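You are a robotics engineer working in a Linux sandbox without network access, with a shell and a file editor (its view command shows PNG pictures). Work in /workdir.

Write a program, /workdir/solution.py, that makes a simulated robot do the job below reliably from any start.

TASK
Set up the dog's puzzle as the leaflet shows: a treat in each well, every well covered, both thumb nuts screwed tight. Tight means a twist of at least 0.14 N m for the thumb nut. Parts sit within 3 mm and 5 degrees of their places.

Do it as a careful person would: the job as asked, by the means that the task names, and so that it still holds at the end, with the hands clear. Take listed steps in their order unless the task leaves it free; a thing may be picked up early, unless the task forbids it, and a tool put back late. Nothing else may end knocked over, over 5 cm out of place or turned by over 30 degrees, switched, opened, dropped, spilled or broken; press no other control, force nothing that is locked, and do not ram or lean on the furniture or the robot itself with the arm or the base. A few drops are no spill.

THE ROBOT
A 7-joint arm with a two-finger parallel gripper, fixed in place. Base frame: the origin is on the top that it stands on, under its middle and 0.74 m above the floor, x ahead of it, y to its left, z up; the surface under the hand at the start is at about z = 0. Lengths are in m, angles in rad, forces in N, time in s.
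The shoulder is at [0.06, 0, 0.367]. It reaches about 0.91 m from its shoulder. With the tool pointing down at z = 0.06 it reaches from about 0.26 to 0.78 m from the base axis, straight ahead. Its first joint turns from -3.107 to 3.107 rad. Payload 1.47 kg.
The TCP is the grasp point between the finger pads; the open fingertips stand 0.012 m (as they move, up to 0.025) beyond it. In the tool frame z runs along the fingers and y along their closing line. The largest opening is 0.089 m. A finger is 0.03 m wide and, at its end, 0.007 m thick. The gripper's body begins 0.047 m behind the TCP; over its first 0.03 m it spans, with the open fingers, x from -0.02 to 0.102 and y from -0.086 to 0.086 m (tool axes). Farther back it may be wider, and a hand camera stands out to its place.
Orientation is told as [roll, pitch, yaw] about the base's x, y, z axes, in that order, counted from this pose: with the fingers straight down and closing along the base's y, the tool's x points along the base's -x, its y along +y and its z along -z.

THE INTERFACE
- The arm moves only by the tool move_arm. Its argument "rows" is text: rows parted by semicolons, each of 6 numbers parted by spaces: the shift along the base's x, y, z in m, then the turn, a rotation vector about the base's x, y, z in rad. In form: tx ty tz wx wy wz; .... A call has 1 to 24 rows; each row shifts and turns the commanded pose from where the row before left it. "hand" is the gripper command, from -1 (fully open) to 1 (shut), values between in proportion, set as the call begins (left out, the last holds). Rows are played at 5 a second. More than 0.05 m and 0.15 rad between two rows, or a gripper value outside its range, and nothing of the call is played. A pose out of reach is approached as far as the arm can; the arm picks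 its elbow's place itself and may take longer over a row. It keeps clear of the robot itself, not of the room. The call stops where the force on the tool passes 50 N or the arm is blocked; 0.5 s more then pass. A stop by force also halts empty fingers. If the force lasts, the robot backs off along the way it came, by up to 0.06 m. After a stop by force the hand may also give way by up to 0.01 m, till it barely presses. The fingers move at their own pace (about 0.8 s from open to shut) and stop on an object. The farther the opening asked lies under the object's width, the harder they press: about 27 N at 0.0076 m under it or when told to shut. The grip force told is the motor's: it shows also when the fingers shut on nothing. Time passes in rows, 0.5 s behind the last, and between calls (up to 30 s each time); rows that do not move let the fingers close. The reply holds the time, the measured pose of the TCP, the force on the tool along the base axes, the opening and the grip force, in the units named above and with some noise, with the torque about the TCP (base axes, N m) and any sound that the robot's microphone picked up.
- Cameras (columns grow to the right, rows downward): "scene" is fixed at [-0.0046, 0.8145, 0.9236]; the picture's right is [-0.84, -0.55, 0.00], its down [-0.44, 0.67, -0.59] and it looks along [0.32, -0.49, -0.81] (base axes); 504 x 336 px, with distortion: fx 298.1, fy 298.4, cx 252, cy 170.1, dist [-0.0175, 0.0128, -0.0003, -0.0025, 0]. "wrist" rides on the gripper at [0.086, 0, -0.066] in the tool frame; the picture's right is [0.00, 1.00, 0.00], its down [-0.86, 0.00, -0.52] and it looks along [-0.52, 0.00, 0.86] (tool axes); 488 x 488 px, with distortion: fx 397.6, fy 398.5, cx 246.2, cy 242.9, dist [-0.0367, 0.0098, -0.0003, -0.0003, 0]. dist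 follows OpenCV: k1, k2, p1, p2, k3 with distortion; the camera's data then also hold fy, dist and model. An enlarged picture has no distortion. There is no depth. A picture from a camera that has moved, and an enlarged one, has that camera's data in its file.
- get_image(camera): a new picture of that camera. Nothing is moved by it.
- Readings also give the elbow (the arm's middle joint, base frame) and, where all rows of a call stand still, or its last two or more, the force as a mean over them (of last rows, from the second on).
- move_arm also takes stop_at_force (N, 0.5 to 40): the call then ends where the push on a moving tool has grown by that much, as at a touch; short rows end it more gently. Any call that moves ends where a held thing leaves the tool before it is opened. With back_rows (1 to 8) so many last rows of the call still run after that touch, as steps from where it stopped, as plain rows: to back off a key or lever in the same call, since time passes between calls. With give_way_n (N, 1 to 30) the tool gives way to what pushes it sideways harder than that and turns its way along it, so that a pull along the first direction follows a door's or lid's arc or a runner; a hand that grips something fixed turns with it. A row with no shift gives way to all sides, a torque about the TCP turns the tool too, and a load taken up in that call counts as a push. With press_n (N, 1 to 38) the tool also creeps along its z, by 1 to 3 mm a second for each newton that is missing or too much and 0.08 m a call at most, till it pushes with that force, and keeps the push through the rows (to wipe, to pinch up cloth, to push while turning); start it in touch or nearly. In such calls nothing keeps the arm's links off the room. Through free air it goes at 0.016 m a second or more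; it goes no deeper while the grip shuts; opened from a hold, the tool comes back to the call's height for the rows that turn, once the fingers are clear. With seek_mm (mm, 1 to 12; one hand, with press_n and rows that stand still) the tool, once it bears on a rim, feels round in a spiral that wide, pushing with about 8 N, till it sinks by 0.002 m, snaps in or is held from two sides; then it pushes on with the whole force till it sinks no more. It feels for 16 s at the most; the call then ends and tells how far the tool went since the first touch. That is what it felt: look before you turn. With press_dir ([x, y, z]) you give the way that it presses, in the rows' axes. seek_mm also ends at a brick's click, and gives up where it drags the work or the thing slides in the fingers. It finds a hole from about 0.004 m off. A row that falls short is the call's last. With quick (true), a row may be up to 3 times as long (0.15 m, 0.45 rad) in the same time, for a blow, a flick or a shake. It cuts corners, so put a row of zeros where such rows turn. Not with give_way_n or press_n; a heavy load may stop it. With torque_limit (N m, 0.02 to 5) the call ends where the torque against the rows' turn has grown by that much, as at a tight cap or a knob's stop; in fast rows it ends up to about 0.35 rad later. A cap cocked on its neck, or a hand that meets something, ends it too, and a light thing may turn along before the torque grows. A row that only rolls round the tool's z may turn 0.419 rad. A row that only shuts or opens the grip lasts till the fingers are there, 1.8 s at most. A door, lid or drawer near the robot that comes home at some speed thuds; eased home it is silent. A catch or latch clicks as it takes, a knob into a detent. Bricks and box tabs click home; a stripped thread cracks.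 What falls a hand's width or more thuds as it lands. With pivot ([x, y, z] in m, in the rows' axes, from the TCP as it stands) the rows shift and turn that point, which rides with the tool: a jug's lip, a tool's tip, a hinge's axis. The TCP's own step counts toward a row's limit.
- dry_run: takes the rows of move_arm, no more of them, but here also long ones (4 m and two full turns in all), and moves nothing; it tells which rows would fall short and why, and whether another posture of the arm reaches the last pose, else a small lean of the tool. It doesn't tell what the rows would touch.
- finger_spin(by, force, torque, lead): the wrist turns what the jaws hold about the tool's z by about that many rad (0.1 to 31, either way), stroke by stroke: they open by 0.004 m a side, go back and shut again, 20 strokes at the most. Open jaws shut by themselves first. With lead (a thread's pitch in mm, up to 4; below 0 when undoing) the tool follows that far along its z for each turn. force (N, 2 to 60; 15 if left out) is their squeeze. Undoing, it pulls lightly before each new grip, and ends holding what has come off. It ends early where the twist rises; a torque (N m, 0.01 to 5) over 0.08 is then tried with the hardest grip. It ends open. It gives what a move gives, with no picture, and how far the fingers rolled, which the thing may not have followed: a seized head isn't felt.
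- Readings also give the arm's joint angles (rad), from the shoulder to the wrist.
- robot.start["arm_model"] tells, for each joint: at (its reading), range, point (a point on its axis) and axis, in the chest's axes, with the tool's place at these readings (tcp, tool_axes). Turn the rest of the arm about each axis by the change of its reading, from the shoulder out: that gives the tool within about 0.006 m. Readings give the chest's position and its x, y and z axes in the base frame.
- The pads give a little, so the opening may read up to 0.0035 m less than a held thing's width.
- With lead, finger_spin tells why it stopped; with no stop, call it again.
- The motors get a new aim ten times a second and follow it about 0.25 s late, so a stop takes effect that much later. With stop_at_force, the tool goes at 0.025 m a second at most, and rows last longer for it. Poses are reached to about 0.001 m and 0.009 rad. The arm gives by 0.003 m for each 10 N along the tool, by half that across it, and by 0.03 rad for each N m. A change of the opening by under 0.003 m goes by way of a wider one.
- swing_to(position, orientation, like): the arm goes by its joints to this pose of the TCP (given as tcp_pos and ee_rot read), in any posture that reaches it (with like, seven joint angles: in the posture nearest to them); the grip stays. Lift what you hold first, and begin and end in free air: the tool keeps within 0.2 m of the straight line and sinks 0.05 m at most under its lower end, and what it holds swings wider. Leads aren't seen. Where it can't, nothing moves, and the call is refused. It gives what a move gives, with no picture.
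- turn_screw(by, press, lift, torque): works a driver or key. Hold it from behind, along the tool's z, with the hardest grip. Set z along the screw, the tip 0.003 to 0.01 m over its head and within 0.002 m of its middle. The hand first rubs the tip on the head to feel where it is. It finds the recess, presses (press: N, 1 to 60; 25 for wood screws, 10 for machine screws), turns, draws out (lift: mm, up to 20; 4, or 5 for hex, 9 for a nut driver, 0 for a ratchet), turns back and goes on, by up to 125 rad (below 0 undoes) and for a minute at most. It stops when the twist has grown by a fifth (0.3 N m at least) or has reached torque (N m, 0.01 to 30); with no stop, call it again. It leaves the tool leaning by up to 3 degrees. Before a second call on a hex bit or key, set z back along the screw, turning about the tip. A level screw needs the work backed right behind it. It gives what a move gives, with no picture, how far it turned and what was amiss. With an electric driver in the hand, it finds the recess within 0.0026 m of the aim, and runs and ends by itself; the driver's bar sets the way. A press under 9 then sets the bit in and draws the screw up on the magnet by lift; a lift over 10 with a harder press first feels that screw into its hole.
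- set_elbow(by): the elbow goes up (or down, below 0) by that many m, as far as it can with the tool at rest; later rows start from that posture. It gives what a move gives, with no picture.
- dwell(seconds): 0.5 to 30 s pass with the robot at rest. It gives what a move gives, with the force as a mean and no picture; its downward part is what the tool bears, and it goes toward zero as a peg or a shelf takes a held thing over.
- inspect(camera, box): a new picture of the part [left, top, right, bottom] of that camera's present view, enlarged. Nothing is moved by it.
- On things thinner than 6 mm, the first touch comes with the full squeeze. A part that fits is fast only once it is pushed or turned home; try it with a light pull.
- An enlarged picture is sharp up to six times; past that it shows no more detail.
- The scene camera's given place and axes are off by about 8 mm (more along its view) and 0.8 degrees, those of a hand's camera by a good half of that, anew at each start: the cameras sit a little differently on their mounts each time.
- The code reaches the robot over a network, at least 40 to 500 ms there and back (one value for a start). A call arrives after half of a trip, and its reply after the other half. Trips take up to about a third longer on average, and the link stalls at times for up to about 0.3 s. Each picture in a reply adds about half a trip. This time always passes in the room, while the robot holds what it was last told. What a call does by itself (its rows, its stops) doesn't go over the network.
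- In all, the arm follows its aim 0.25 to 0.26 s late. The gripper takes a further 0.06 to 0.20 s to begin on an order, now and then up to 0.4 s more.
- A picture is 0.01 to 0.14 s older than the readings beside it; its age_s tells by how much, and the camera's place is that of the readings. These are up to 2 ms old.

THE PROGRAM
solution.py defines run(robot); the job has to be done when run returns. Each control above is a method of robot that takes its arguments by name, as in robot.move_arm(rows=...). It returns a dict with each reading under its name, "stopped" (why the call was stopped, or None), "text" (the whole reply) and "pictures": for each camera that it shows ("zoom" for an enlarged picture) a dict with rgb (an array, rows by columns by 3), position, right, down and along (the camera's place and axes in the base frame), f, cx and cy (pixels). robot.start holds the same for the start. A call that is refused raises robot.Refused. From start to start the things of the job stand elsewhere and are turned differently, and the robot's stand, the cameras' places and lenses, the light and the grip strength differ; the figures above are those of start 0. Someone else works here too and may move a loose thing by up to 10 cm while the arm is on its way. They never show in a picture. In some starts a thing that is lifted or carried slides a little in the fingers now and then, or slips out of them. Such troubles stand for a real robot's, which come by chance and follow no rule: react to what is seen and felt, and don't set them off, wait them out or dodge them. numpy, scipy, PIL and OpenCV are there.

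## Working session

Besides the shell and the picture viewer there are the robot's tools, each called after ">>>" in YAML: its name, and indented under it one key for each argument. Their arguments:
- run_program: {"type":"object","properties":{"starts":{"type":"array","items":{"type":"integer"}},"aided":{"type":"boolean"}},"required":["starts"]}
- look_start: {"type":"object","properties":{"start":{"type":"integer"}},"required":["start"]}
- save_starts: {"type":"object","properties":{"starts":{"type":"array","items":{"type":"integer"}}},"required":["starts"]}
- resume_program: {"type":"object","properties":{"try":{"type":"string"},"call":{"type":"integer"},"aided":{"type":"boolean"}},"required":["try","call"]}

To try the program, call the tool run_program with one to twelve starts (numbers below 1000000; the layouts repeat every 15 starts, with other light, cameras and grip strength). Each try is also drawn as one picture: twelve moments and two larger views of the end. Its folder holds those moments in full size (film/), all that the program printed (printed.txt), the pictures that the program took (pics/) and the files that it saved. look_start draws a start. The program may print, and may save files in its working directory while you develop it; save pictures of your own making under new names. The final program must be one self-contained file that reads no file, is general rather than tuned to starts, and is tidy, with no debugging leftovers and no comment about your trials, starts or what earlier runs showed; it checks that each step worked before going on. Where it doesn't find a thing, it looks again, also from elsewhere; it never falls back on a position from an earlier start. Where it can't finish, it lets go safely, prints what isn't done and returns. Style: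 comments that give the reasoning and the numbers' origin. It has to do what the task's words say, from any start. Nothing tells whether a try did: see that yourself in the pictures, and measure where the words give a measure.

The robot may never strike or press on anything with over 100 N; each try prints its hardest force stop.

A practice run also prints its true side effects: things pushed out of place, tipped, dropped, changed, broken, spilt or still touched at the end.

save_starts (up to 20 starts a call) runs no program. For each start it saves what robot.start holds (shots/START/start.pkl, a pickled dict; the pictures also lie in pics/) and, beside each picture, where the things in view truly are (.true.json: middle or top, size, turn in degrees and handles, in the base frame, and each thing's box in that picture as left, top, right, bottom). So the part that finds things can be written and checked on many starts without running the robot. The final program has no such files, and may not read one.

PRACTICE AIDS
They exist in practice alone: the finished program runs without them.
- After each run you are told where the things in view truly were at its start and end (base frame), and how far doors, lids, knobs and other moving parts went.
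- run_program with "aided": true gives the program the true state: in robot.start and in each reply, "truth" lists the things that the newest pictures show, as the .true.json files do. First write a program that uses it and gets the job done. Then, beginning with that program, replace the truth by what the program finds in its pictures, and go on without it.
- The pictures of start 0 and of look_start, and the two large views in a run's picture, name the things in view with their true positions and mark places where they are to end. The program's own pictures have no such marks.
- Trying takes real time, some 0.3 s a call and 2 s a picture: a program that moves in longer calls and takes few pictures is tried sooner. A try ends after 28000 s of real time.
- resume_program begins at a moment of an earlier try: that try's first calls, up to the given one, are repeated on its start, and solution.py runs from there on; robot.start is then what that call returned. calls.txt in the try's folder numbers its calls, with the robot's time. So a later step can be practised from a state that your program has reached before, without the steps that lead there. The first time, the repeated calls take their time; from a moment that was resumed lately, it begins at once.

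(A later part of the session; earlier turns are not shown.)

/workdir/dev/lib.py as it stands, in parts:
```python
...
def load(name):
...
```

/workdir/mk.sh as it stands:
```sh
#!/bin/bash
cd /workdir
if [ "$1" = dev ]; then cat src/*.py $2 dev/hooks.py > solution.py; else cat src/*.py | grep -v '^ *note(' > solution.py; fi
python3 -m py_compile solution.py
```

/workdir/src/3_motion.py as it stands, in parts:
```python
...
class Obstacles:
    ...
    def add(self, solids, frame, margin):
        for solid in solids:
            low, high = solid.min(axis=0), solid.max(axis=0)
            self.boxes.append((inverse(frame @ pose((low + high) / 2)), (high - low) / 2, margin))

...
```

View /workdir/my/show.png

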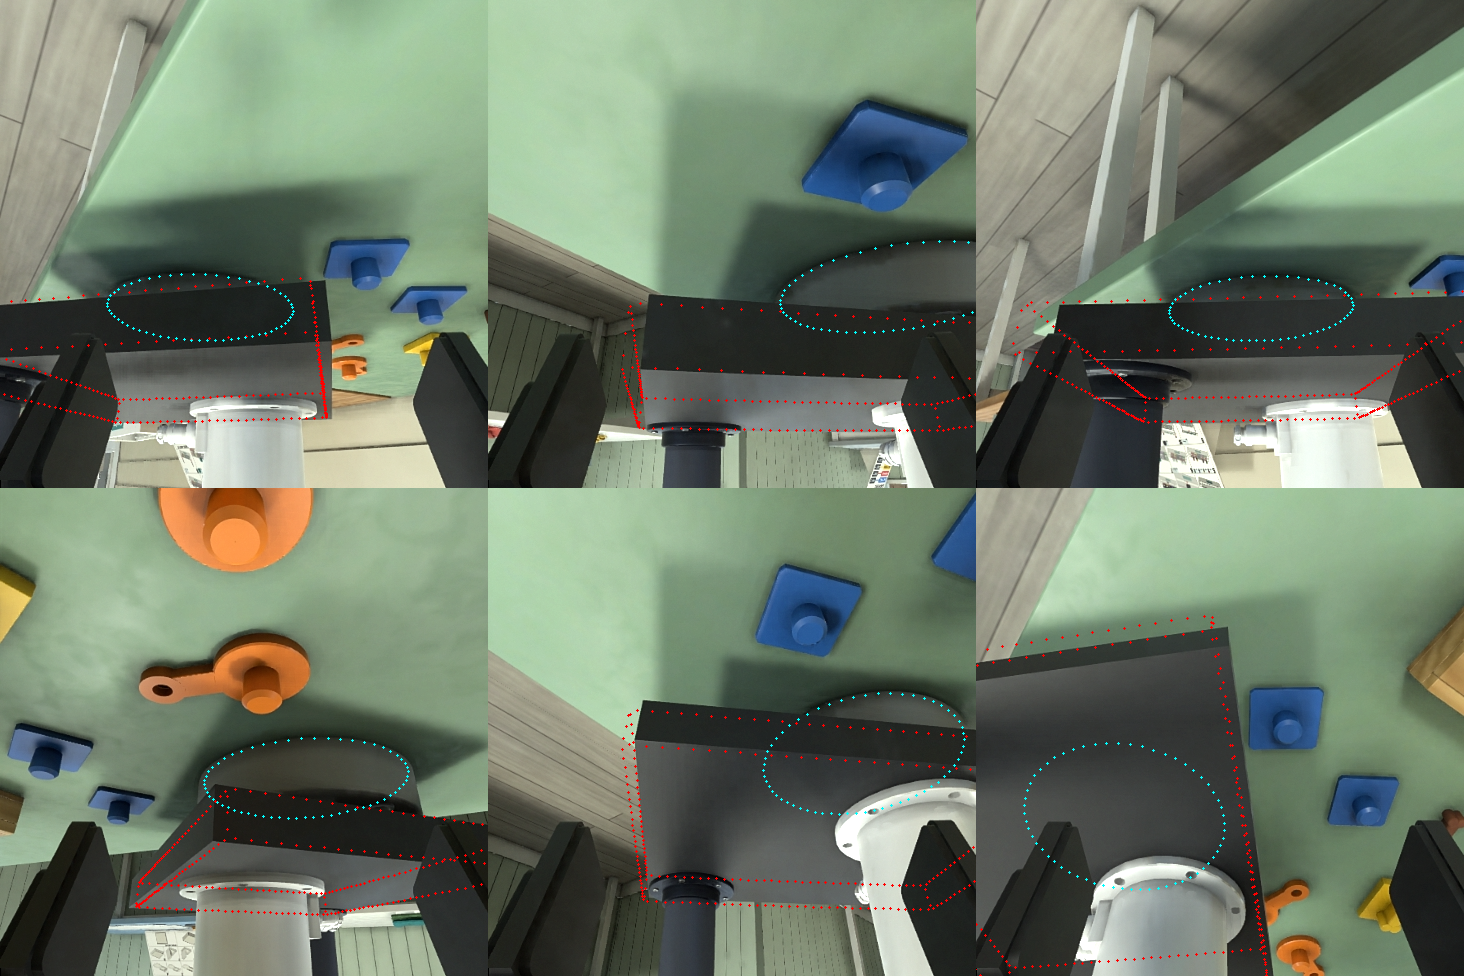

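```bash
cd /workdir && ls shots/4 shots/4/pics 2>/dev/null; python3 - <<'EOF'
import json,glob
f=sorted(glob.glob('/workdir/shots/4/**/*.true.json',recursive=True))
print(f)
j=json.load(open(f[0]))
j=j if isinstance(j,list) else j.get('things',j)
seen=set()
for t in j:
    if t['name'] not in seen: print(t); seen.add(t['name'])
EOF
nproc
```

```text
shots/4:
pics
start.pkl

shots/4/pics:
000_scene.json
000_scene.png
000_scene.true.json
000_wrist.json
000_wrist.png
000_wrist.true.json
['/workdir/shots/4/pics/000_scene.true.json', '/workdir/shots/4/pics/000_wrist.true.json']
{'name': 'puzzle board', 'centre': [0.431, 0.123, 0.025], 'size': [0.26, 0.17, 0.05], 'yaw': -40.0, 'tilt': 0, 'foot_top_z': [0.0, 0.05], 'box': [181, 167, 274, 242]}
{'name': 'bone treat', 'centre': [0.593, 0.009, 0.008], 'size': [0.038, 0.021, 0.016], 'yaw': 46.0, 'tilt': 0, 'foot_top_z': [0.0, 0.016], 'box': [171, 182, 182, 193]}
{'name': 'puzzle slider', 'centre': [0.175, 0.108, 0.014], 'size': [0.062, 0.06, 0.027], 'yaw': -7.0, 'tilt': 0, 'foot_top_z': [0.0, 0.027], 'box': [289, 178, 310, 194]}
{'name': 'swing cover', 'centre': [0.142, -0.15, 0.015], 'size': [0.11, 0.06, 0.029], 'yaw': -146.0, 'tilt': 0, 'foot_top_z': [0.0, 0.029], 'box': [276, 122, 294, 140]}
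{'name': 'bone block', 'centre': [0.29, -0.164, 0.016], 'size': [0.066, 0.06, 0.031], 'yaw': -114.0, 'tilt': 0, 'foot_top_z': [0.0, 0.031], 'box': [240, 126, 258, 143]}
{'name': 'thumb nut', 'centre': [0.737, 0.355, 0.008], 'size': [0.03, 0.03, 0.016], 'yaw': -124.0, 'tilt': 0, 'foot_top_z': [0.0, 0.016], 'box': [134, 291, 147, 303]}
{'name': 'dog puzzle leaflet', 'centre': [0.681, -0.112, 0.133], 'size': [0.42, 0.193, 0.265], 'yaw': -135.0, 'tilt': 0, 'foot_top_z': [0.0, 0.265], 'box': [59, 71, 203, 223]}
2
```

```bash
cd /workdir && ./mk.sh && python3 dev/lint.py; wc -l solution.py src/*.py; ls; ls tries 2>/dev/null | tail -5; df -h . | tail -1
```

```text
  2279 solution.py
   331 src/1_geometry.py
   509 src/2_vision.py
   396 src/3_motion.py
   421 src/4_scene.py
   645 src/5_job.py
  4581 total
__pycache__
dev
mk.sh
my
pics
runs
shots
solution.py
src
start0
/dev/vda        252G  2.9G   79G   4% /
```

```bash
cd /workdir && cat src/5_job.py | sed -n 1,520p
```

```text
# -------------------------------------------------------------------------------------- job
FINGER_ROOM = 0.016  # the fingers open by this much more than the handle is wide
NUT_GAP = 0.030 + FINGER_ROOM
TIGHT = 0.2  # N m: the task's 0.14, and twice the noise of the torque's reading


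def grip_pose(kind, yaw, tip, lean=0.0):
    """The tool's pose in a part's frame, with the fingers' lowest corners at the height tip."""
    tool = tool_pose((0, 0, 0), yaw, lean)
    reach = tip_reach(kind.width(tool))
    corner = moved(tool, (-np.sign(lean) * FINGER_HALF, 0, reach))
    # Leaning pads cover more of the handle when it lies nearer to their lowest corner.
    anchor = moved(tool, (-1.2 * FINGER_HALF * np.clip(lean, -0.5, 0.5), 0, reach))
    tool[:3, 3] = -anchor[0], -anchor[1], tip - corner[2]
    return tool


def setting_lean(kind, grip):
    """The tool's lean for setting down a part held by this grip, and the tilt that the part then keeps.

    Beyond these leans the camera, or the box on the hand's other side, would meet the table.
    """
    up = grip[2, :3]
    if abs(up[1]) > 0.7:
        return 0.0, np.pi / 2
    wanted = wrap(np.arctan2(up[0], -up[2]) - 0.15, np.pi if kind is TREAT else 2 * np.pi) + 0.15
    lean = np.clip(wanted, -0.6, 0.9)
    return lean, abs(wanted - lean)


def righting_grips(thing):
    """The costs and poses of the grips on a fallen part; those that can stand it upright cost least."""
    kind = thing.kind
    middle = (0, 0, np.vstack(kind.base or kind.handle)[:, 2].max() / 2)
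    closings = [pose(middle, yaw) for yaw in np.linspace(0, 2 * np.pi, 24 if kind.round else 4, endpoint=False)]
    if kind is TREAT:  # it can also be taken by its flat faces
        closings += [pose(middle, roll=side * np.pi / 2) for side in (-1, 1)]
    for closing, lean in itertools.product(closings, 0.15 * np.arange(-20, 22)):
        grip = closing @ tool_pose((0, 0, 0), 0, lean)
        tool = thing.pose @ grip
        slant, roll = tilt_of(tool @ DOWN), abs(tool[2, 1])
        if slant > 0.9 or roll > 0.5 or kind.width(grip) > FULL_GAP - 0.02:
            continue
        last_lean, tilt = setting_lean(kind, grip)
        # A shallower grip leaves more room under the fingertips.
        for short in (0, 0.004, 0.009, 0.014)[:2 if kind.base else 4]:
            if tilt_of(grip @ DOWN) < FROM_BELOW:
                choice = grip_pose(kind, yaw_of(closing), kind.handle_foot + 0.003 + short, lean)
            else:
                choice = backed(grip, tip_reach(kind.width(grip)) - 0.006 + short)
            # A treat that sticks out of a well is taken by that end.
            for shift in (0, -0.012, 0.012)[:3 if kind is TREAT else 1]:
                shifted_grip = pose((shift, 0, 0)) @ choice
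                if bite(kind, shifted_grip) > 0.004:
                    yield (abs(last_lean) + 3 * tilt + 0.3 * slant + 3 * roll + 150 * (short + abs(shift)),
                           shifted_grip)


def bite(kind, grip):
    """How far the widest places of a part reach in between the pads, on the worse side."""
    corners = moved(inverse(grip), kind.taken_by(grip))
    depths = np.minimum(tip_reach(kind.width(grip)) - corners[:, 2], FINGER_HALF + 0.006 - np.abs(corners[:, 0]))
    return min(depths[across > across.max() - 0.0007].max() for across in (corners[:, 1], -corners[:, 1]))


def lowest_tip(tool, gap):
    return moved(tool, np.vstack(finger_solids(gap)))[:, 2].min()


def stand_off(tool):
    """Where the hand waits before a grip, with the fingertips well over the handle."""
    return raised(backed(tool, 0.03), 0.015)


def usable(tool):
    return within_reach(tool) and abs(swivel_of(tool)) < MOST_SWIVEL


def cramped(tool, spare=0.025):
    """The arm meets its own column once the back of the hand is within 0.2 m of its axis."""
    return radius_of(backed(tool, 0.247)[:3, 3]) < 0.2 + spare


def variants(kind, target):
    """The poses in which a part is equally right at its place."""
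    step = kind.symmetry or np.pi / 6
    return [target @ pose(yaw=turn) for turn in np.arange(0, 2 * np.pi - 0.01, step)]


def way_in(slot):
    """The pose, in the board's frame, at which the hand lets go of a slot's part."""
    if slot.kind is TREAT:  # the fingers do not fit into a well, so they stop just over its rim
        return raised(slot.pose, DECK + 0.0015 - TREAT.tip - WELL_FLOOR)
    if slot.kind is SLIDER:  # it only goes in where the channel has no lips
        return pose((0, CHANNEL_Y, DECK))
    return slot.pose


def in_place(slot):
    """Whether a part lies at its slot, with a third of the task's 3 mm and 5 degrees to spare."""
    if slot.kind is BLOCK:  # its gap holds it
        return True
    if slot.kind is TREAT:  # it is in its well in any case, so the job does not wait for it
        return apart(slot.lying, slot.pose) < 0.002 or slot.draws > 1
    if slot.kind is NUT:
        return slot.lying[2, 3] < STUD_SHOULDER + 0.003
    turn = wrap(yaw_of(slot.lying) - yaw_of(slot.pose), slot.kind.symmetry)
    return apart(slot.lying, slot.pose) < 0.002 and abs(turn) < np.radians(3.3)


def cluttered(view, thing, tool, gap):
    """The share of the ground under the fingertips that is not bare table, such as the tray."""
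    across = (-gap / 2 - 0.009, -gap / 2, gap / 2, gap / 2 + 0.009)
    tips = moved(tool, cuboid(np.linspace(-0.017, 0.017, 5), across, [tip_reach(gap)]))
    bare = view.table | view.paint(thing.kind.solids, thing.pose, 3)
    return 1 - view.read(bare, view.project(tips * (1, 1, 0)), True).mean()


def opening(thing, grip):
    """The gap with which the fingers go round a part; less for one that may have fallen into a corner."""
    return thing.kind.width(grip) + FINGER_ROOM / (1 + thing.fallen)


class Job:
    def __init__(self, robot):
        self.robot = robot
        self.arm = Arm(robot)
        self.scene = Scene(robot, self.arm)

    # Choosing grips

    def room(self, tool, hand, obstacles):
        """The room round the hand at a grip and on its way there; below zero if unusable."""
        if not (usable(tool) and usable(stand_off(tool))):
            return -1.0
        return min(obstacles.clearance(tool, hand), obstacles.clearance(stand_off(tool), hand))

    def placings(self, kind, grip, slot):
        """The costs and poses, in the board's frame, of the ways to fit a part held by this grip."""
        scene = self.scene
        obstacles = scene.obstacles()
        hand = hand_points(kind.width(grip) + FINGER_ROOM)
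        choices = []
        for target in variants(kind, way_in(slot)):
            tool = scene.board @ target @ grip
            room = self.room(tool, hand, obstacles)
            if room > 0:
                choices.append((swivel_of(tool) ** 2 + 100 * max(0, 0.01 - room), target))
        return sorted(choices, key=lambda choice: choice[0])

    def grips(self, thing, slot, view):
        """The grips for a part, best first, each with whether it can be fitted in that grip.

        A part too far off or too near the stand for an upright grip is taken at a lean, to be
        set down at a better place.
        """
        kind, obstacles = thing.kind, self.scene.obstacles(thing)
        quarter = np.arange(4) * np.pi / 2
        around = np.arange(24) * np.pi / 12

        def ranked(choices):
            ranks = []
            for cost, grip in choices:
                tool, gap = thing.pose @ grip, opening(thing, grip)
                room = self.room(tool, hand_points(gap), obstacles)
                if room > 0.0025 * thing.fallen and not cramped(tool):
                    cost += 0.3 * swivel_of(tool) ** 2 + 200 * max(0, 0.01 - room)
                    ranks.append((cost + (0 if thing.fallen else 4 * cluttered(view, thing, tool, gap)), grip))
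            return sorted(ranks, key=lambda rank: rank[0])

        if thing.fallen:
            yield from ((grip, False) for _, grip in ranked(righting_grips(thing))[:20])
            return
        yaws = around if kind.round else quarter[::2]
        if kind is COVER:
            yaws = np.pi + np.linspace(-1.2, 1.2, 9)  # so that the camera sees its eye in the hand
        ranks = []
        for cost, grip in ranked([(0, grip_pose(kind, yaw, kind.tip)) for yaw in yaws]):
            ranks += [(cost + 0.3 * more, grip) for more, _ in self.placings(kind, grip, slot)[:1]]
        for _, grip in sorted(ranks, key=lambda rank: rank[0])[:3]:
            yield grip, True
        for lean in (0, 0.15, 0.3, 0.45, 0.6, 0.65, 0.75, 0.9):
            choices = [(0, grip_pose(kind, yaw, max(kind.handle_foot + 0.003, kind.tip - lean / 100), side * lean))
                       for yaw in (around if kind.round else quarter) for side in {np.sign(lean), -np.sign(lean)}]
            for _, grip in ranked(choices)[:3]:
                yield grip, False

    # Taking and setting down

    def reach_for(self, thing, slot, view):
        """Brings the open hand over a part; gives the grip, and whether it is one to fit it in."""
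        arm, scene = self.arm, self.scene
        obstacles = scene.obstacles()
        for afresh in (False, True):
            if afresh:  # at the edge of the reach, the elbow's place decides
                arm.unwind(obstacles, scene.hand())
            for grip, final in self.grips(thing, slot, view):
                tool, gap = thing.pose @ grip, opening(thing, grip)
                if (not any(np.allclose(grip, failed) for failed in thing.failed)
                        and arm.travel(stand_off(tool), obstacles, scene.hand(gap), [tool, stand_off(tool)], gap)):
                    return grip, final
        thing.failed = ()
        if thing.fallen or thing.tries > 1:
            self.nudge(thing)
        raise Setback(f"the {thing.kind.name} cannot be reached")

    def pick(self, thing, slot, view):
        """Takes a part up; tells whether the grip is one to fit it in."""
        arm, scene, kind = self.arm, self.scene, thing.kind
        grip, final = self.reach_for(thing, slot, view)
        gap = opening(thing, grip)
        note("grip", kind.name, grip, final)
        if not thing.fallen and not scene.measure(thing, [view, scene.picture()], last=True):
            thing.fallen = thing.tries > 1  # on its side, it may have looked upright in one view
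            raise Setback(f"the {kind.name} has been moved")
        tool = thing.pose @ grip
        thing.failed += (grip,)
        if kind is TREAT and not thing.fallen and cluttered(view, thing, tool, gap) > 0.1:
            tool = raised(tool, max(0, TRAY_RIM + 0.0015 - lowest_tip(tool, gap)))
        arm.line(stand_off(tool))
        if arm.touch(tool, step=0.003):
            # The tray's rim may stop a finger a little early, which leaves grip enough.
            short = np.linalg.norm(arm.aim[:3, 3] - tool[:3, 3])
            arm.line(backed(arm.aim, 0.002))
            if short > 0.004:
                arm.line(stand_off(tool))
                raise Setback(f"the fingers met something over the {kind.name}")
        arm.grip(0)
        note("closed", arm.gap, kind.width(grip), arm.reply["grasp_force"], arm.reply["wrist_force"])
        # The pads give by up to 3.5 mm.
        if not -0.006 < arm.gap - kind.width(grip) < 0.003:
            self.let_go(gap)
            raise Setback(f"the fingers missed the {kind.name}")
        scene.loose.remove(thing)
        scene.held = Thing(kind, inverse(arm.tool) @ thing.pose)
        scene.held.pose[1, 3] = inverse(grip)[1, 3]  # the closing fingers centre it
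        scene.taken = scene.held.pose
        self.check_hold(arm.line(stand_off(tool), 0.012))
        return final and not arm.turned_over

    def nudge(self, thing):
        """Draws a part that no grip fits along under the shut fingers.

        A treat goes into the well that it leans in and is pressed flat; all else goes towards more room.
        """
        arm, scene = self.arm, self.scene
        corners = moved(thing.pose, thing.kind.corners)
        top = corners[corners[:, 2] > corners[:, 2].max() - 0.002].mean(axis=0)
        way = min(moved(scene.board, [(x, y, 0) for x, y in WELLS]) - top, key=np.linalg.norm) * (1, 1, 0)
        into_well = thing.kind is TREAT and np.linalg.norm(way) < 0.035
        if not into_well:
            others = scene.obstacles(thing)
            ways = sorted(disc(0.03, 0, corners=8), key=lambda way: -sum(
                others.distance(top[None] + way + (0, 0, up)) for up in (0, 0.06)))  # for the part and the hand
            way = ways[thing.tries % 3]
        obstacles, hand = scene.obstacles(), hand_points(0)
        # If there is room, the hand is upright with the fingertips' long side along the way.
        for lean, turn in itertools.product((0, 0.4, 0.8), np.pi / 4 * np.array([0, 4, 1, 5, 3, 7, 2, 6])):
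            tool = tool_pose(top, np.arctan2(way[1], way[0]) + turn, lean)
            tool = tool @ pose((np.sign(lean) * FINGER_HALF, 0, -tip_reach(0)))
            ends = raised(tool, 0.006), pose(way) @ raised(tool, 0.006)
            if (all(self.room(end, hand, obstacles) > 0 and not cramped(end) for end in ends)
                    and arm.travel(stand_off(tool), obstacles, hand, [tool, ends[1]], 0.0)):
                if arm.touch(raised(tool, -0.006), 2.0, 0.002):
                    arm.drag(way)
                if into_well:
                    arm.touch(raised(arm.aim, DECK - 0.002 - lowest_tip(arm.aim, 0)), 6.0, 0.002)
                arm.line(stand_off(arm.aim))
                arm.grip(0.04)
                return

    def check_hold(self, stopped=None):
        """It is a setback if the last move was cut short, or if the part has left the fingers."""
        if stopped or self.dropped():
            raise Setback(stopped or "the part has slipped out of the fingers")

    def dropped(self):
        return self.scene.held is not None and self.arm.gap < 0.006  # no handle is that thin

    def let_go(self, gap=None):
        """Opens the fingers and draws the hand back."""
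        arm = self.arm
        arm.grip(min(FULL_GAP, arm.gap + FINGER_ROOM) if gap is None else gap)
        self.scene.held = None
        arm.back_off(stand_off(arm.aim))

    def free_places(self):
        """Bare places on the table that the upright hand reaches with ease, the roomiest first."""
        scene = self.scene
        places = np.array([around_shoulder(bearing, radius, 0) for radius in np.arange(0.3, 0.63, 0.02)
                           for bearing in np.arange(-1.8, 1.8, 0.02 / radius)])
        obstacles = scene.obstacles()
        choices = []
        for place in places:
            for radius in (0.10, 0.08, 0.06, 0.045):
                ring = np.vstack([disc(share * radius, 0, *place[:2], 12) for share in (0.3, 0.65, 1)])
                if (np.any([view.read(view.table, view.project(ring)) for view in scene.overview], axis=0).all()
                        and obstacles.distance(ring + (0, 0, 0.02)) > 0.01):
                    choices.append((apart(pose(place), scene.board) - 6 * radius, radius, place))
                    break
        return [(radius, place) for _, radius, place in sorted(choices, key=lambda choice: choice[0])]

    def set_down(self):
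        """Puts the held part on a bare place, from where it can be taken afresh."""
        arm, scene = self.arm, self.scene
        held, obstacles = scene.held, scene.obstacles()
        lean, tilt = setting_lean(held.kind, inverse(held.pose))
        rest = tool_pose((0, 0, 0), 0, lean) @ held.pose
        corners = moved(rest, held.kind.corners)
        middle = np.r_[(corners.min(axis=0) + corners.max(axis=0))[:2] / 2, corners[:, 2].min()]
        extent = np.linalg.norm((corners - middle)[:, :2], axis=1).max()
        opened = hand_points(arm.gap + FINGER_ROOM)
        # A hand that leans far outward turns its wrist over, so such a one leans sideways.
        swivel = 1.7 if lean > 0.65 else 0.0

        def grounded(tool):
            lowest = min(moved(tool @ held.pose, held.kind.corners)[:, 2].min(), moved(tool, opened)[:, 2].min())
            return raised(tool, -lowest)

        for radius, place in self.free_places():
            if radius < extent + 0.015 + 0.02 * (tilt > 0.4):
                continue
            targets = [pose(place, yaw) @ pose(-middle) @ rest for yaw in np.arange(12) * np.pi / 6]
            if held.kind is COVER and not swivel:  # with its eye away from the robot, as it will be taken
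                targets = [target for target in targets if np.cos(yaw_of(target) - bearing_of(place)) > -0.3]
            tool = grounded(min((target @ inverse(held.pose) for target in targets),
                                key=lambda tool: abs(abs(swivel_of(tool)) - swivel)))
            if (self.room(tool, opened, obstacles) > 0.002 and not cramped(tool, 0.06)
                    and arm.travel(raised(tool, 0.05), obstacles, scene.hand(), [tool])):
                break
        else:
            raise Setback("there is no bare place to set a part down")
        scene.measure_held(scene.picture())
        tool = grounded(tool)
        self.check_hold(arm.line(raised(tool, 0.025)))
        arm.touch(raised(tool, -0.004), step=0.002)
        lying = tool @ held.pose
        thing = Thing(held.kind, pose((*lying[:2, 3], 0), yaw_of(lying)))
        if tilt > 0.4:  # from less than that, each part falls back on its foot
            thing.pose, thing.fallen = lying, True
        scene.loose.append(thing)
        self.let_go()
        return thing

    def fetch(self, slot):
        """Ends with a part for this slot in the hand, in a grip to fit it in."""
        scene = self.scene
        scene.search(slot.kind)
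        things = [thing for thing in scene.loose if thing.kind is slot.kind]
        if not things:
            raise Stuck(f"no {slot.kind.name} was found")
        # What has fallen may lie in the way of the others.
        thing = min(things, key=lambda thing: (
            not thing.fallen, thing.tries // 2 + apart(thing.pose, scene.board) - thing.match))
        for _ in range(5):
            thing, view = scene.examine(thing)
            if thing.fallen and scene.fell_into_well(thing):
                raise Setback("the treat has fallen into a well")
            if self.pick(thing, slot, view):
                return
            thing = self.set_down()
        raise Setback(f"no grip was found to fit the {slot.kind.name} in")

    # Fitting

    def bring(self, slot, height, targets=None):
        """Brings the held part to that height over its way in; gives its pose and the tool's at the bottom."""
        arm, scene = self.arm, self.scene
        for _ in range(3):
            grip = inverse(scene.held.pose)
            for target in targets or [target for _, target in self.placings(slot.kind, grip, slot)]:
                tool = scene.board @ target @ grip
                # The way there passes over the knobs, which stand 0.031 m over the deck.
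                if arm.travel(raised(tool, height + 0.03), scene.obstacles(), scene.hand(), [tool],
                              rolling=slot.kind is NUT):
                    break
            else:
                raise Setback(f"the place of the {slot.name} cannot be reached")
            for _ in range(2):  # once from above, and again from close by
                self.check_hold()
                view = scene.picture()
                if not scene.measure_held(view):
                    raise Setback(f"the {slot.kind.name} is not in the hand as it was taken")
                if not scene.track_board(view):
                    break
                tool = scene.board @ target @ inverse(scene.held.pose)
                if tilt_of(tool @ DOWN) > {NUT: 0.04, TREAT: 0.25}.get(slot.kind, 0.08):
                    raise Setback(f"the {slot.kind.name} has turned in the fingers")
                if arm.touch(raised(tool, height), step=0.005):
                    self.check_hold(arm.line(raised(tool, height + 0.03)))
                    raise Setback(f"the {slot.kind.name} met something over the board")
            else:
                return target, tool
            scene.follow_board()
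        raise Setback("the board is not where it was")

    def lower(self, tool):
        """Lowers the held part till it bears; gives how far it then is over where it should be."""
        self.arm.touch(raised(tool, -0.003))
        note("lowered", self.arm.tool[:3, 3] - tool[:3, 3], self.arm.reply["wrist_force"], self.arm.reply["stopped"])
        self.check_hold()
        return self.arm.tool[2, 3] - tool[2, 3]

    def put_treat(self, slot):
        target, tool = self.bring(slot, 0.02)
        if self.arm.touch(tool, step=0.002) and self.arm.aim[2, 3] > tool[2, 3] + 0.003:
            self.check_hold(self.arm.line(raised(tool, 0.04)))
            raise Setback("the treat met the rim of its well")
        self.check_hold()
        slot.lying = raised(target, WELL_FLOOR - target[2, 3])
        self.let_go(self.arm.gap + 0.008)

    def centre(self, slot):
        """Draws a treat that has landed aside to the middle of its well; the shut fingertips fit in there."""
        arm, scene = self.arm, self.scene
        slot.draws += 1
        tool = min((scene.board @ slot.lying @ grip_pose(TREAT, yaw, TREAT.height) for yaw in (0, np.pi)),
                   key=lambda tool: np.linalg.norm(turn_between(arm.aim, tool)))
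        way = scene.board[:3, :2] @ (slot.pose - slot.lying)[:2, 3]
        if usable(tool) and arm.travel(stand_off(tool), scene.obstacles(), scene.hand(0), [tool], 0.0):
            if not arm.touch(raised(tool, 0.003), step=0.003) and arm.touch(raised(tool, -0.003), 2.0):
                arm.drag(way)
                slot.lying = pose(slot.pose[:3, 3], yaw_of(slot.lying))
            arm.back_off(stand_off(arm.aim))
            arm.grip(0.04)

    def put_lid(self, slot):
        """Lays a slider or the block into the channel, or a cover's eye over its stud."""
        height = (STUD_TOP if slot.kind is COVER else RAIL) - DECK + 0.003
        target, tool = self.bring(slot, height)
        # There is about a millimetre of play. Where it bears on a rim, try as far to each side.
        for aside in ((0, 0), (0, 1), (0, -1), (1, 0), (-1, 0), (1, 1), (-1, -1), (1, -1), (-1, 1)):
            trial = pose(self.scene.board[:3, :2] @ aside * 0.001) @ tool
            if any(aside):
                self.check_hold(self.arm.follow([raised(self.arm.aim, 0.002), raised(trial, height)]))
            if self.lower(trial) < 0.0035:
                slot.lying = target
                self.let_go()
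                return
        self.check_hold(self.arm.line(raised(tool, height + 0.03)))
        raise Setback(f"the {slot.name} does not go into its place")

    def push(self, slot):
        """Pushes a lid to its slot with one open finger, which leaves it free to follow its guide."""
        arm, scene, kind = self.arm, self.scene, slot.kind
        way = slot.pose[:3, 3] - slot.lying[:3, 3]
        along = slot.pose[:3, 1 if kind is COVER else 0]  # a cover swings, the others slide
        way = along * (way @ along)
        obstacles, choices = scene.obstacles(), []
        for side, skew in itertools.product((-1, 1), (0, -0.25, 0.25, -0.5, 0.5)):
            grip = grip_pose(kind, (0 if kind is COVER else np.pi / 2) + (side < 0) * np.pi + skew, kind.tip)
            gap = kind.width(grip) + FINGER_ROOM
            start = scene.board @ slot.lying @ grip
            slack = FINGER_ROOM / 2 / np.cos(skew)
            end = pose(scene.board[:3, :3] @ (way + slack * along * np.sign(way @ along))) @ start
            hand = hand_points(gap)
            if self.room(start, hand, obstacles) > 0 and self.room(end, hand, scene.fixtures()) > 0:
                choices.append((swivel_of(start) ** 2 + 8 * abs(skew), start, end, gap))
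        for _, start, end, gap in sorted(choices, key=lambda choice: choice[0]):
            if arm.travel(stand_off(start), obstacles, scene.hand(gap), [start, end], gap):
                break
        else:
            raise Setback(f"the {slot.name} cannot be reached")
        if not arm.touch(start, step=0.004):
            arm.touch(end, 4.0, 0.003)
            left = inverse(scene.board)[:3, :3] @ (end[:3, 3] - arm.tool[:3, 3])
            note("pushed", way, left, arm.reply["wrist_force"], arm.reply["stopped"])
            if left @ way < way @ way:
                slot.lying = pose(way - along * (left @ along)) @ slot.lying
            arm.line(pose((start[:3, 3] - end[:3, 3]) / apart(start, end) * 0.004) @ arm.aim)
        arm.back_off(stand_off(arm.aim))

    def stroke(self, slot):
        """The widest clear stroke round a stud: the tool's first pose in the board's frame, and the turn."""
        scene = self.scene
        polar = to_polar(scene.board @ slot.pose @ grip_pose(NUT, 0, NUT.tip))
        obstacles, hand = scene.obstacles(slot), hand_points(NUT_GAP)
        runs = [[]]
        widest = 2.0 if polar[1] < FOLDED else 2.5  # an elbow that is aside shifts the last joint's range
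        for swivel in np.arange(widest, -widest - 0.01, -0.1):  # clockwise from above, as a nut is screwed on
            tool = from_polar([*polar[:3], swivel, 0, 0])
            if obstacles.clearance(tool, hand) > 0.002:
                runs[-1].append(tool)
            else:
                runs.append([])
        run = max(runs, key=len)
        if len(run) < 6:
            raise Setback(f"there is no room to turn the {slot.name}")
        # Up to half a turn, finger_spin makes one stroke from where the hand is.
        run = run[max(0, len(run) - 29) // 2:][:29]
        return inverse(scene.board) @ run[0], 0.1 * (len(run) - 1)

    def catch_thread(self, slot, turn):
        """Turns the held nut on its stud under a light push; tells whether it then resists a light pull."""
        arm, stud = self.arm, self.scene.board @ slot.pose
        arm.rub([stud @ pose(yaw=-angle) @ inverse(stud) @ arm.aim for angle in np.linspace(0, turn, 14)])
        self.check_hold()
        return arm.touch(raised(arm.aim, 0.004), 2.0)

    def put_nut(self, slot):
        """Sets a nut on its stud and screws it on; it is not let go of before the thread holds it."""
        scene = self.scene
        start, turn = self.stroke(slot)
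        target = pose(slot.pose[:3, 3], yaw_of(start @ scene.held.pose))
        for _ in range(3):
            _, tool = self.bring(slot, STUD_TOP - STUD_SHOULDER + 0.003, [target])
            if abs(scene.held.pose[0, 3]) > 0.0015:
                raise Setback("the thumb nut is off the axis that the hand turns about")
            height = self.lower(tool)
            if self.catch_thread(slot, turn / 2):
                slot.lying, scene.held = raised(slot.pose, height - PITCH * turn / (4 * np.pi)), None
                self.screw(slot, turn / 2)
                return
            note("not caught")
        raise Setback(f"the {slot.name} does not catch its thread")

    def screw(self, slot, begun=0.0):
        """Turns a nut stroke by stroke till its twist has risen; the hand may have begun the first by so much."""
```

```bash
cd /workdir && sed -n 520,650p src/5_job.py; cat mk.sh
```

```text
        """Turns a nut stroke by stroke till its twist has risen; the hand may have begun the first by so much."""
        arm, scene = self.arm, self.scene
        start, turn = self.stroke(slot)
        height = slot.lying[2, 3] - STUD_SHOULDER
        if not begun:
            tool = raised(scene.board @ start, height)
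            if not arm.travel(stand_off(tool), scene.obstacles(slot), scene.hand(NUT_GAP), [tool], NUT_GAP, True):
                raise Setback(f"the {slot.name} cannot be reached")
            if arm.touch(tool, step=0.004):
                arm.line(stand_off(tool))
                raise Setback(f"the fingers met something over the {slot.name}")
        # The thread is good for six turns; eight are allowed.
        for angle in [max(0.1, turn - begun)] + [turn] * int(16 * np.pi / turn):
            reply = arm.take(self.robot.finger_spin(by=angle, force=15, torque=TIGHT, lead=1000 * PITCH))
            height = max(0, height - PITCH * reply["fingers rolled"] / (2 * np.pi))
            slot.lying = raised(slot.pose, height)
            note("spin", reply["fingers rolled"], reply["strokes"], arm.gap, height, inverse(scene.board @ slot.pose)[:3] @ arm.tool[:, 3], reply["stopped"])
            if arm.aside:  # the elbow creeps up during a stroke
                arm.lower_elbow()
            if reply["stopped"] or arm.gap < NUT_GAP - 0.01:
                break
            dragged = apart(arm.tool, scene.board @ start) > 0.0025
            arm.follow(polar_path([arm.polar, to_polar(raised(scene.board @ start, height))]))
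            if dragged and scene.track_board(scene.picture()):  # a stroke off the axis drags the board
                arm.line(raised(scene.board @ start, height))
        slot.tight = "rose to the torque" in (reply["stopped"] or "")
        self.let_go(NUT_GAP)

    def check(self, slot):
        """Looks at a part that has been put on the board, and sets it right if need be."""
        scene = self.scene
        sides = [0.0, 1.3, -1.3]
        for _ in range(8):
            view = scene.picture()
            if not scene.track_board(view):
                scene.follow_board()
            elif scene.measure_fitted(slot, view):
                if in_place(slot) and (slot.kind is not NUT or slot.tight):
                    slot.done = True
                    return
                {TREAT: self.centre, NUT: self.screw}.get(slot.kind, self.push)(slot)
                continue
            if not sides:
                scene.loose.append(Thing(slot.kind, scene.board @ slot.lying, fallen=True))
                slot.lying = None
                raise Setback(f"the {slot.name} is not where it was put")
            scene.look_at(moved(scene.board, slot.lying[:3, 3]), 0.2, sides.pop(0), 0.45)
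        raise Setback(f"the {slot.name} does not come to its place")

    # The whole job

    def fill(self, slot):
        if slot.lying is None:
            self.fetch(slot)
            {TREAT: self.put_treat, NUT: self.put_nut}.get(slot.kind, self.put_lid)(slot)
        if not slot.done:
            self.check(slot)

    def review(self):
        """A look over the whole board; what is not clearly in place there is checked again."""
        scene = self.scene
        view = scene.follow_board(0.3)
        for slot in scene.slots:
            if slot.kind is not TREAT and not (scene.measure_fitted(slot, view) and in_place(slot)):
                slot.done = False

    def recover(self):
        """Frees the hand after a setback, and marks where a part has slipped out of it."""
        arm, scene = self.arm, self.scene
        if self.dropped():
            place = (arm.tool @ scene.held.pose)[:2, 3]
            scene.loose.append(Thing(scene.held.kind, pose((*place, 0)), fallen=True))
            scene.held = None
            arm.grip(0.04)
        elif scene.held:
            self.set_down()

    def persist(self, step, *arguments):
        """Tries a step till it works; later attempts also take ways on which the wrist turns over."""
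        arm = self.arm
        for attempt in range(12):
            arm.choosy = attempt < 3
            if attempt % 6 == 0:
                arm.missed.clear()
            try:
                if attempt > 2 and (folded(arm.aim) or cramped(arm.aim)):  # the arm may be in its own way
                    arm.lower_elbow()
                self.recover()
                return step(*arguments)
            except (*SETBACKS, self.robot.Refused) as setback:
                note("setback", str(setback))
                print(f"Setback: {setback}.")
                reason = setback
        raise Stuck(reason)

    def fill_all(self):
        for slot in self.scene.slots:
            if not slot.done:
                self.persist(self.fill, slot)

    def do(self):
        self.scene.explore()
        self.fill_all()
        self.persist(self.review)
        self.fill_all()

    def withdraw(self):
        """Leaves the hand empty and well over the table."""
        arm = self.arm
        with contextlib.suppress(Stuck):
            self.persist(lambda: None)
        if self.scene.held:  # no bare place can be reached, so it is laid on what is below
            with contextlib.suppress(Setback):
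                arm.touch(raised(arm.aim, -arm.aim[2, 3]), step=0.004)
            self.let_go()
        arm.back_off(raised(arm.aim, max(0, TRAVEL + 0.03 - arm.aim[2, 3])))


def run(robot):
    job = Job(robot)
    try:
        job.do()
        print("The puzzle is set up.")
    except Exception as reason:  # whatever the cause, the hand is freed and what is left is told
        print(f"Stopped: {reason}. Not done:", ", ".join(slot.name for slot in job.scene.slots if not slot.done))
    job.withdraw()
#!/bin/bash
cd /workdir
if [ "$1" = dev ]; then cat src/*.py $2 dev/hooks.py > solution.py; else cat src/*.py | grep -v '^ *note(' > solution.py; fi
python3 -m py_compile solution.py
```

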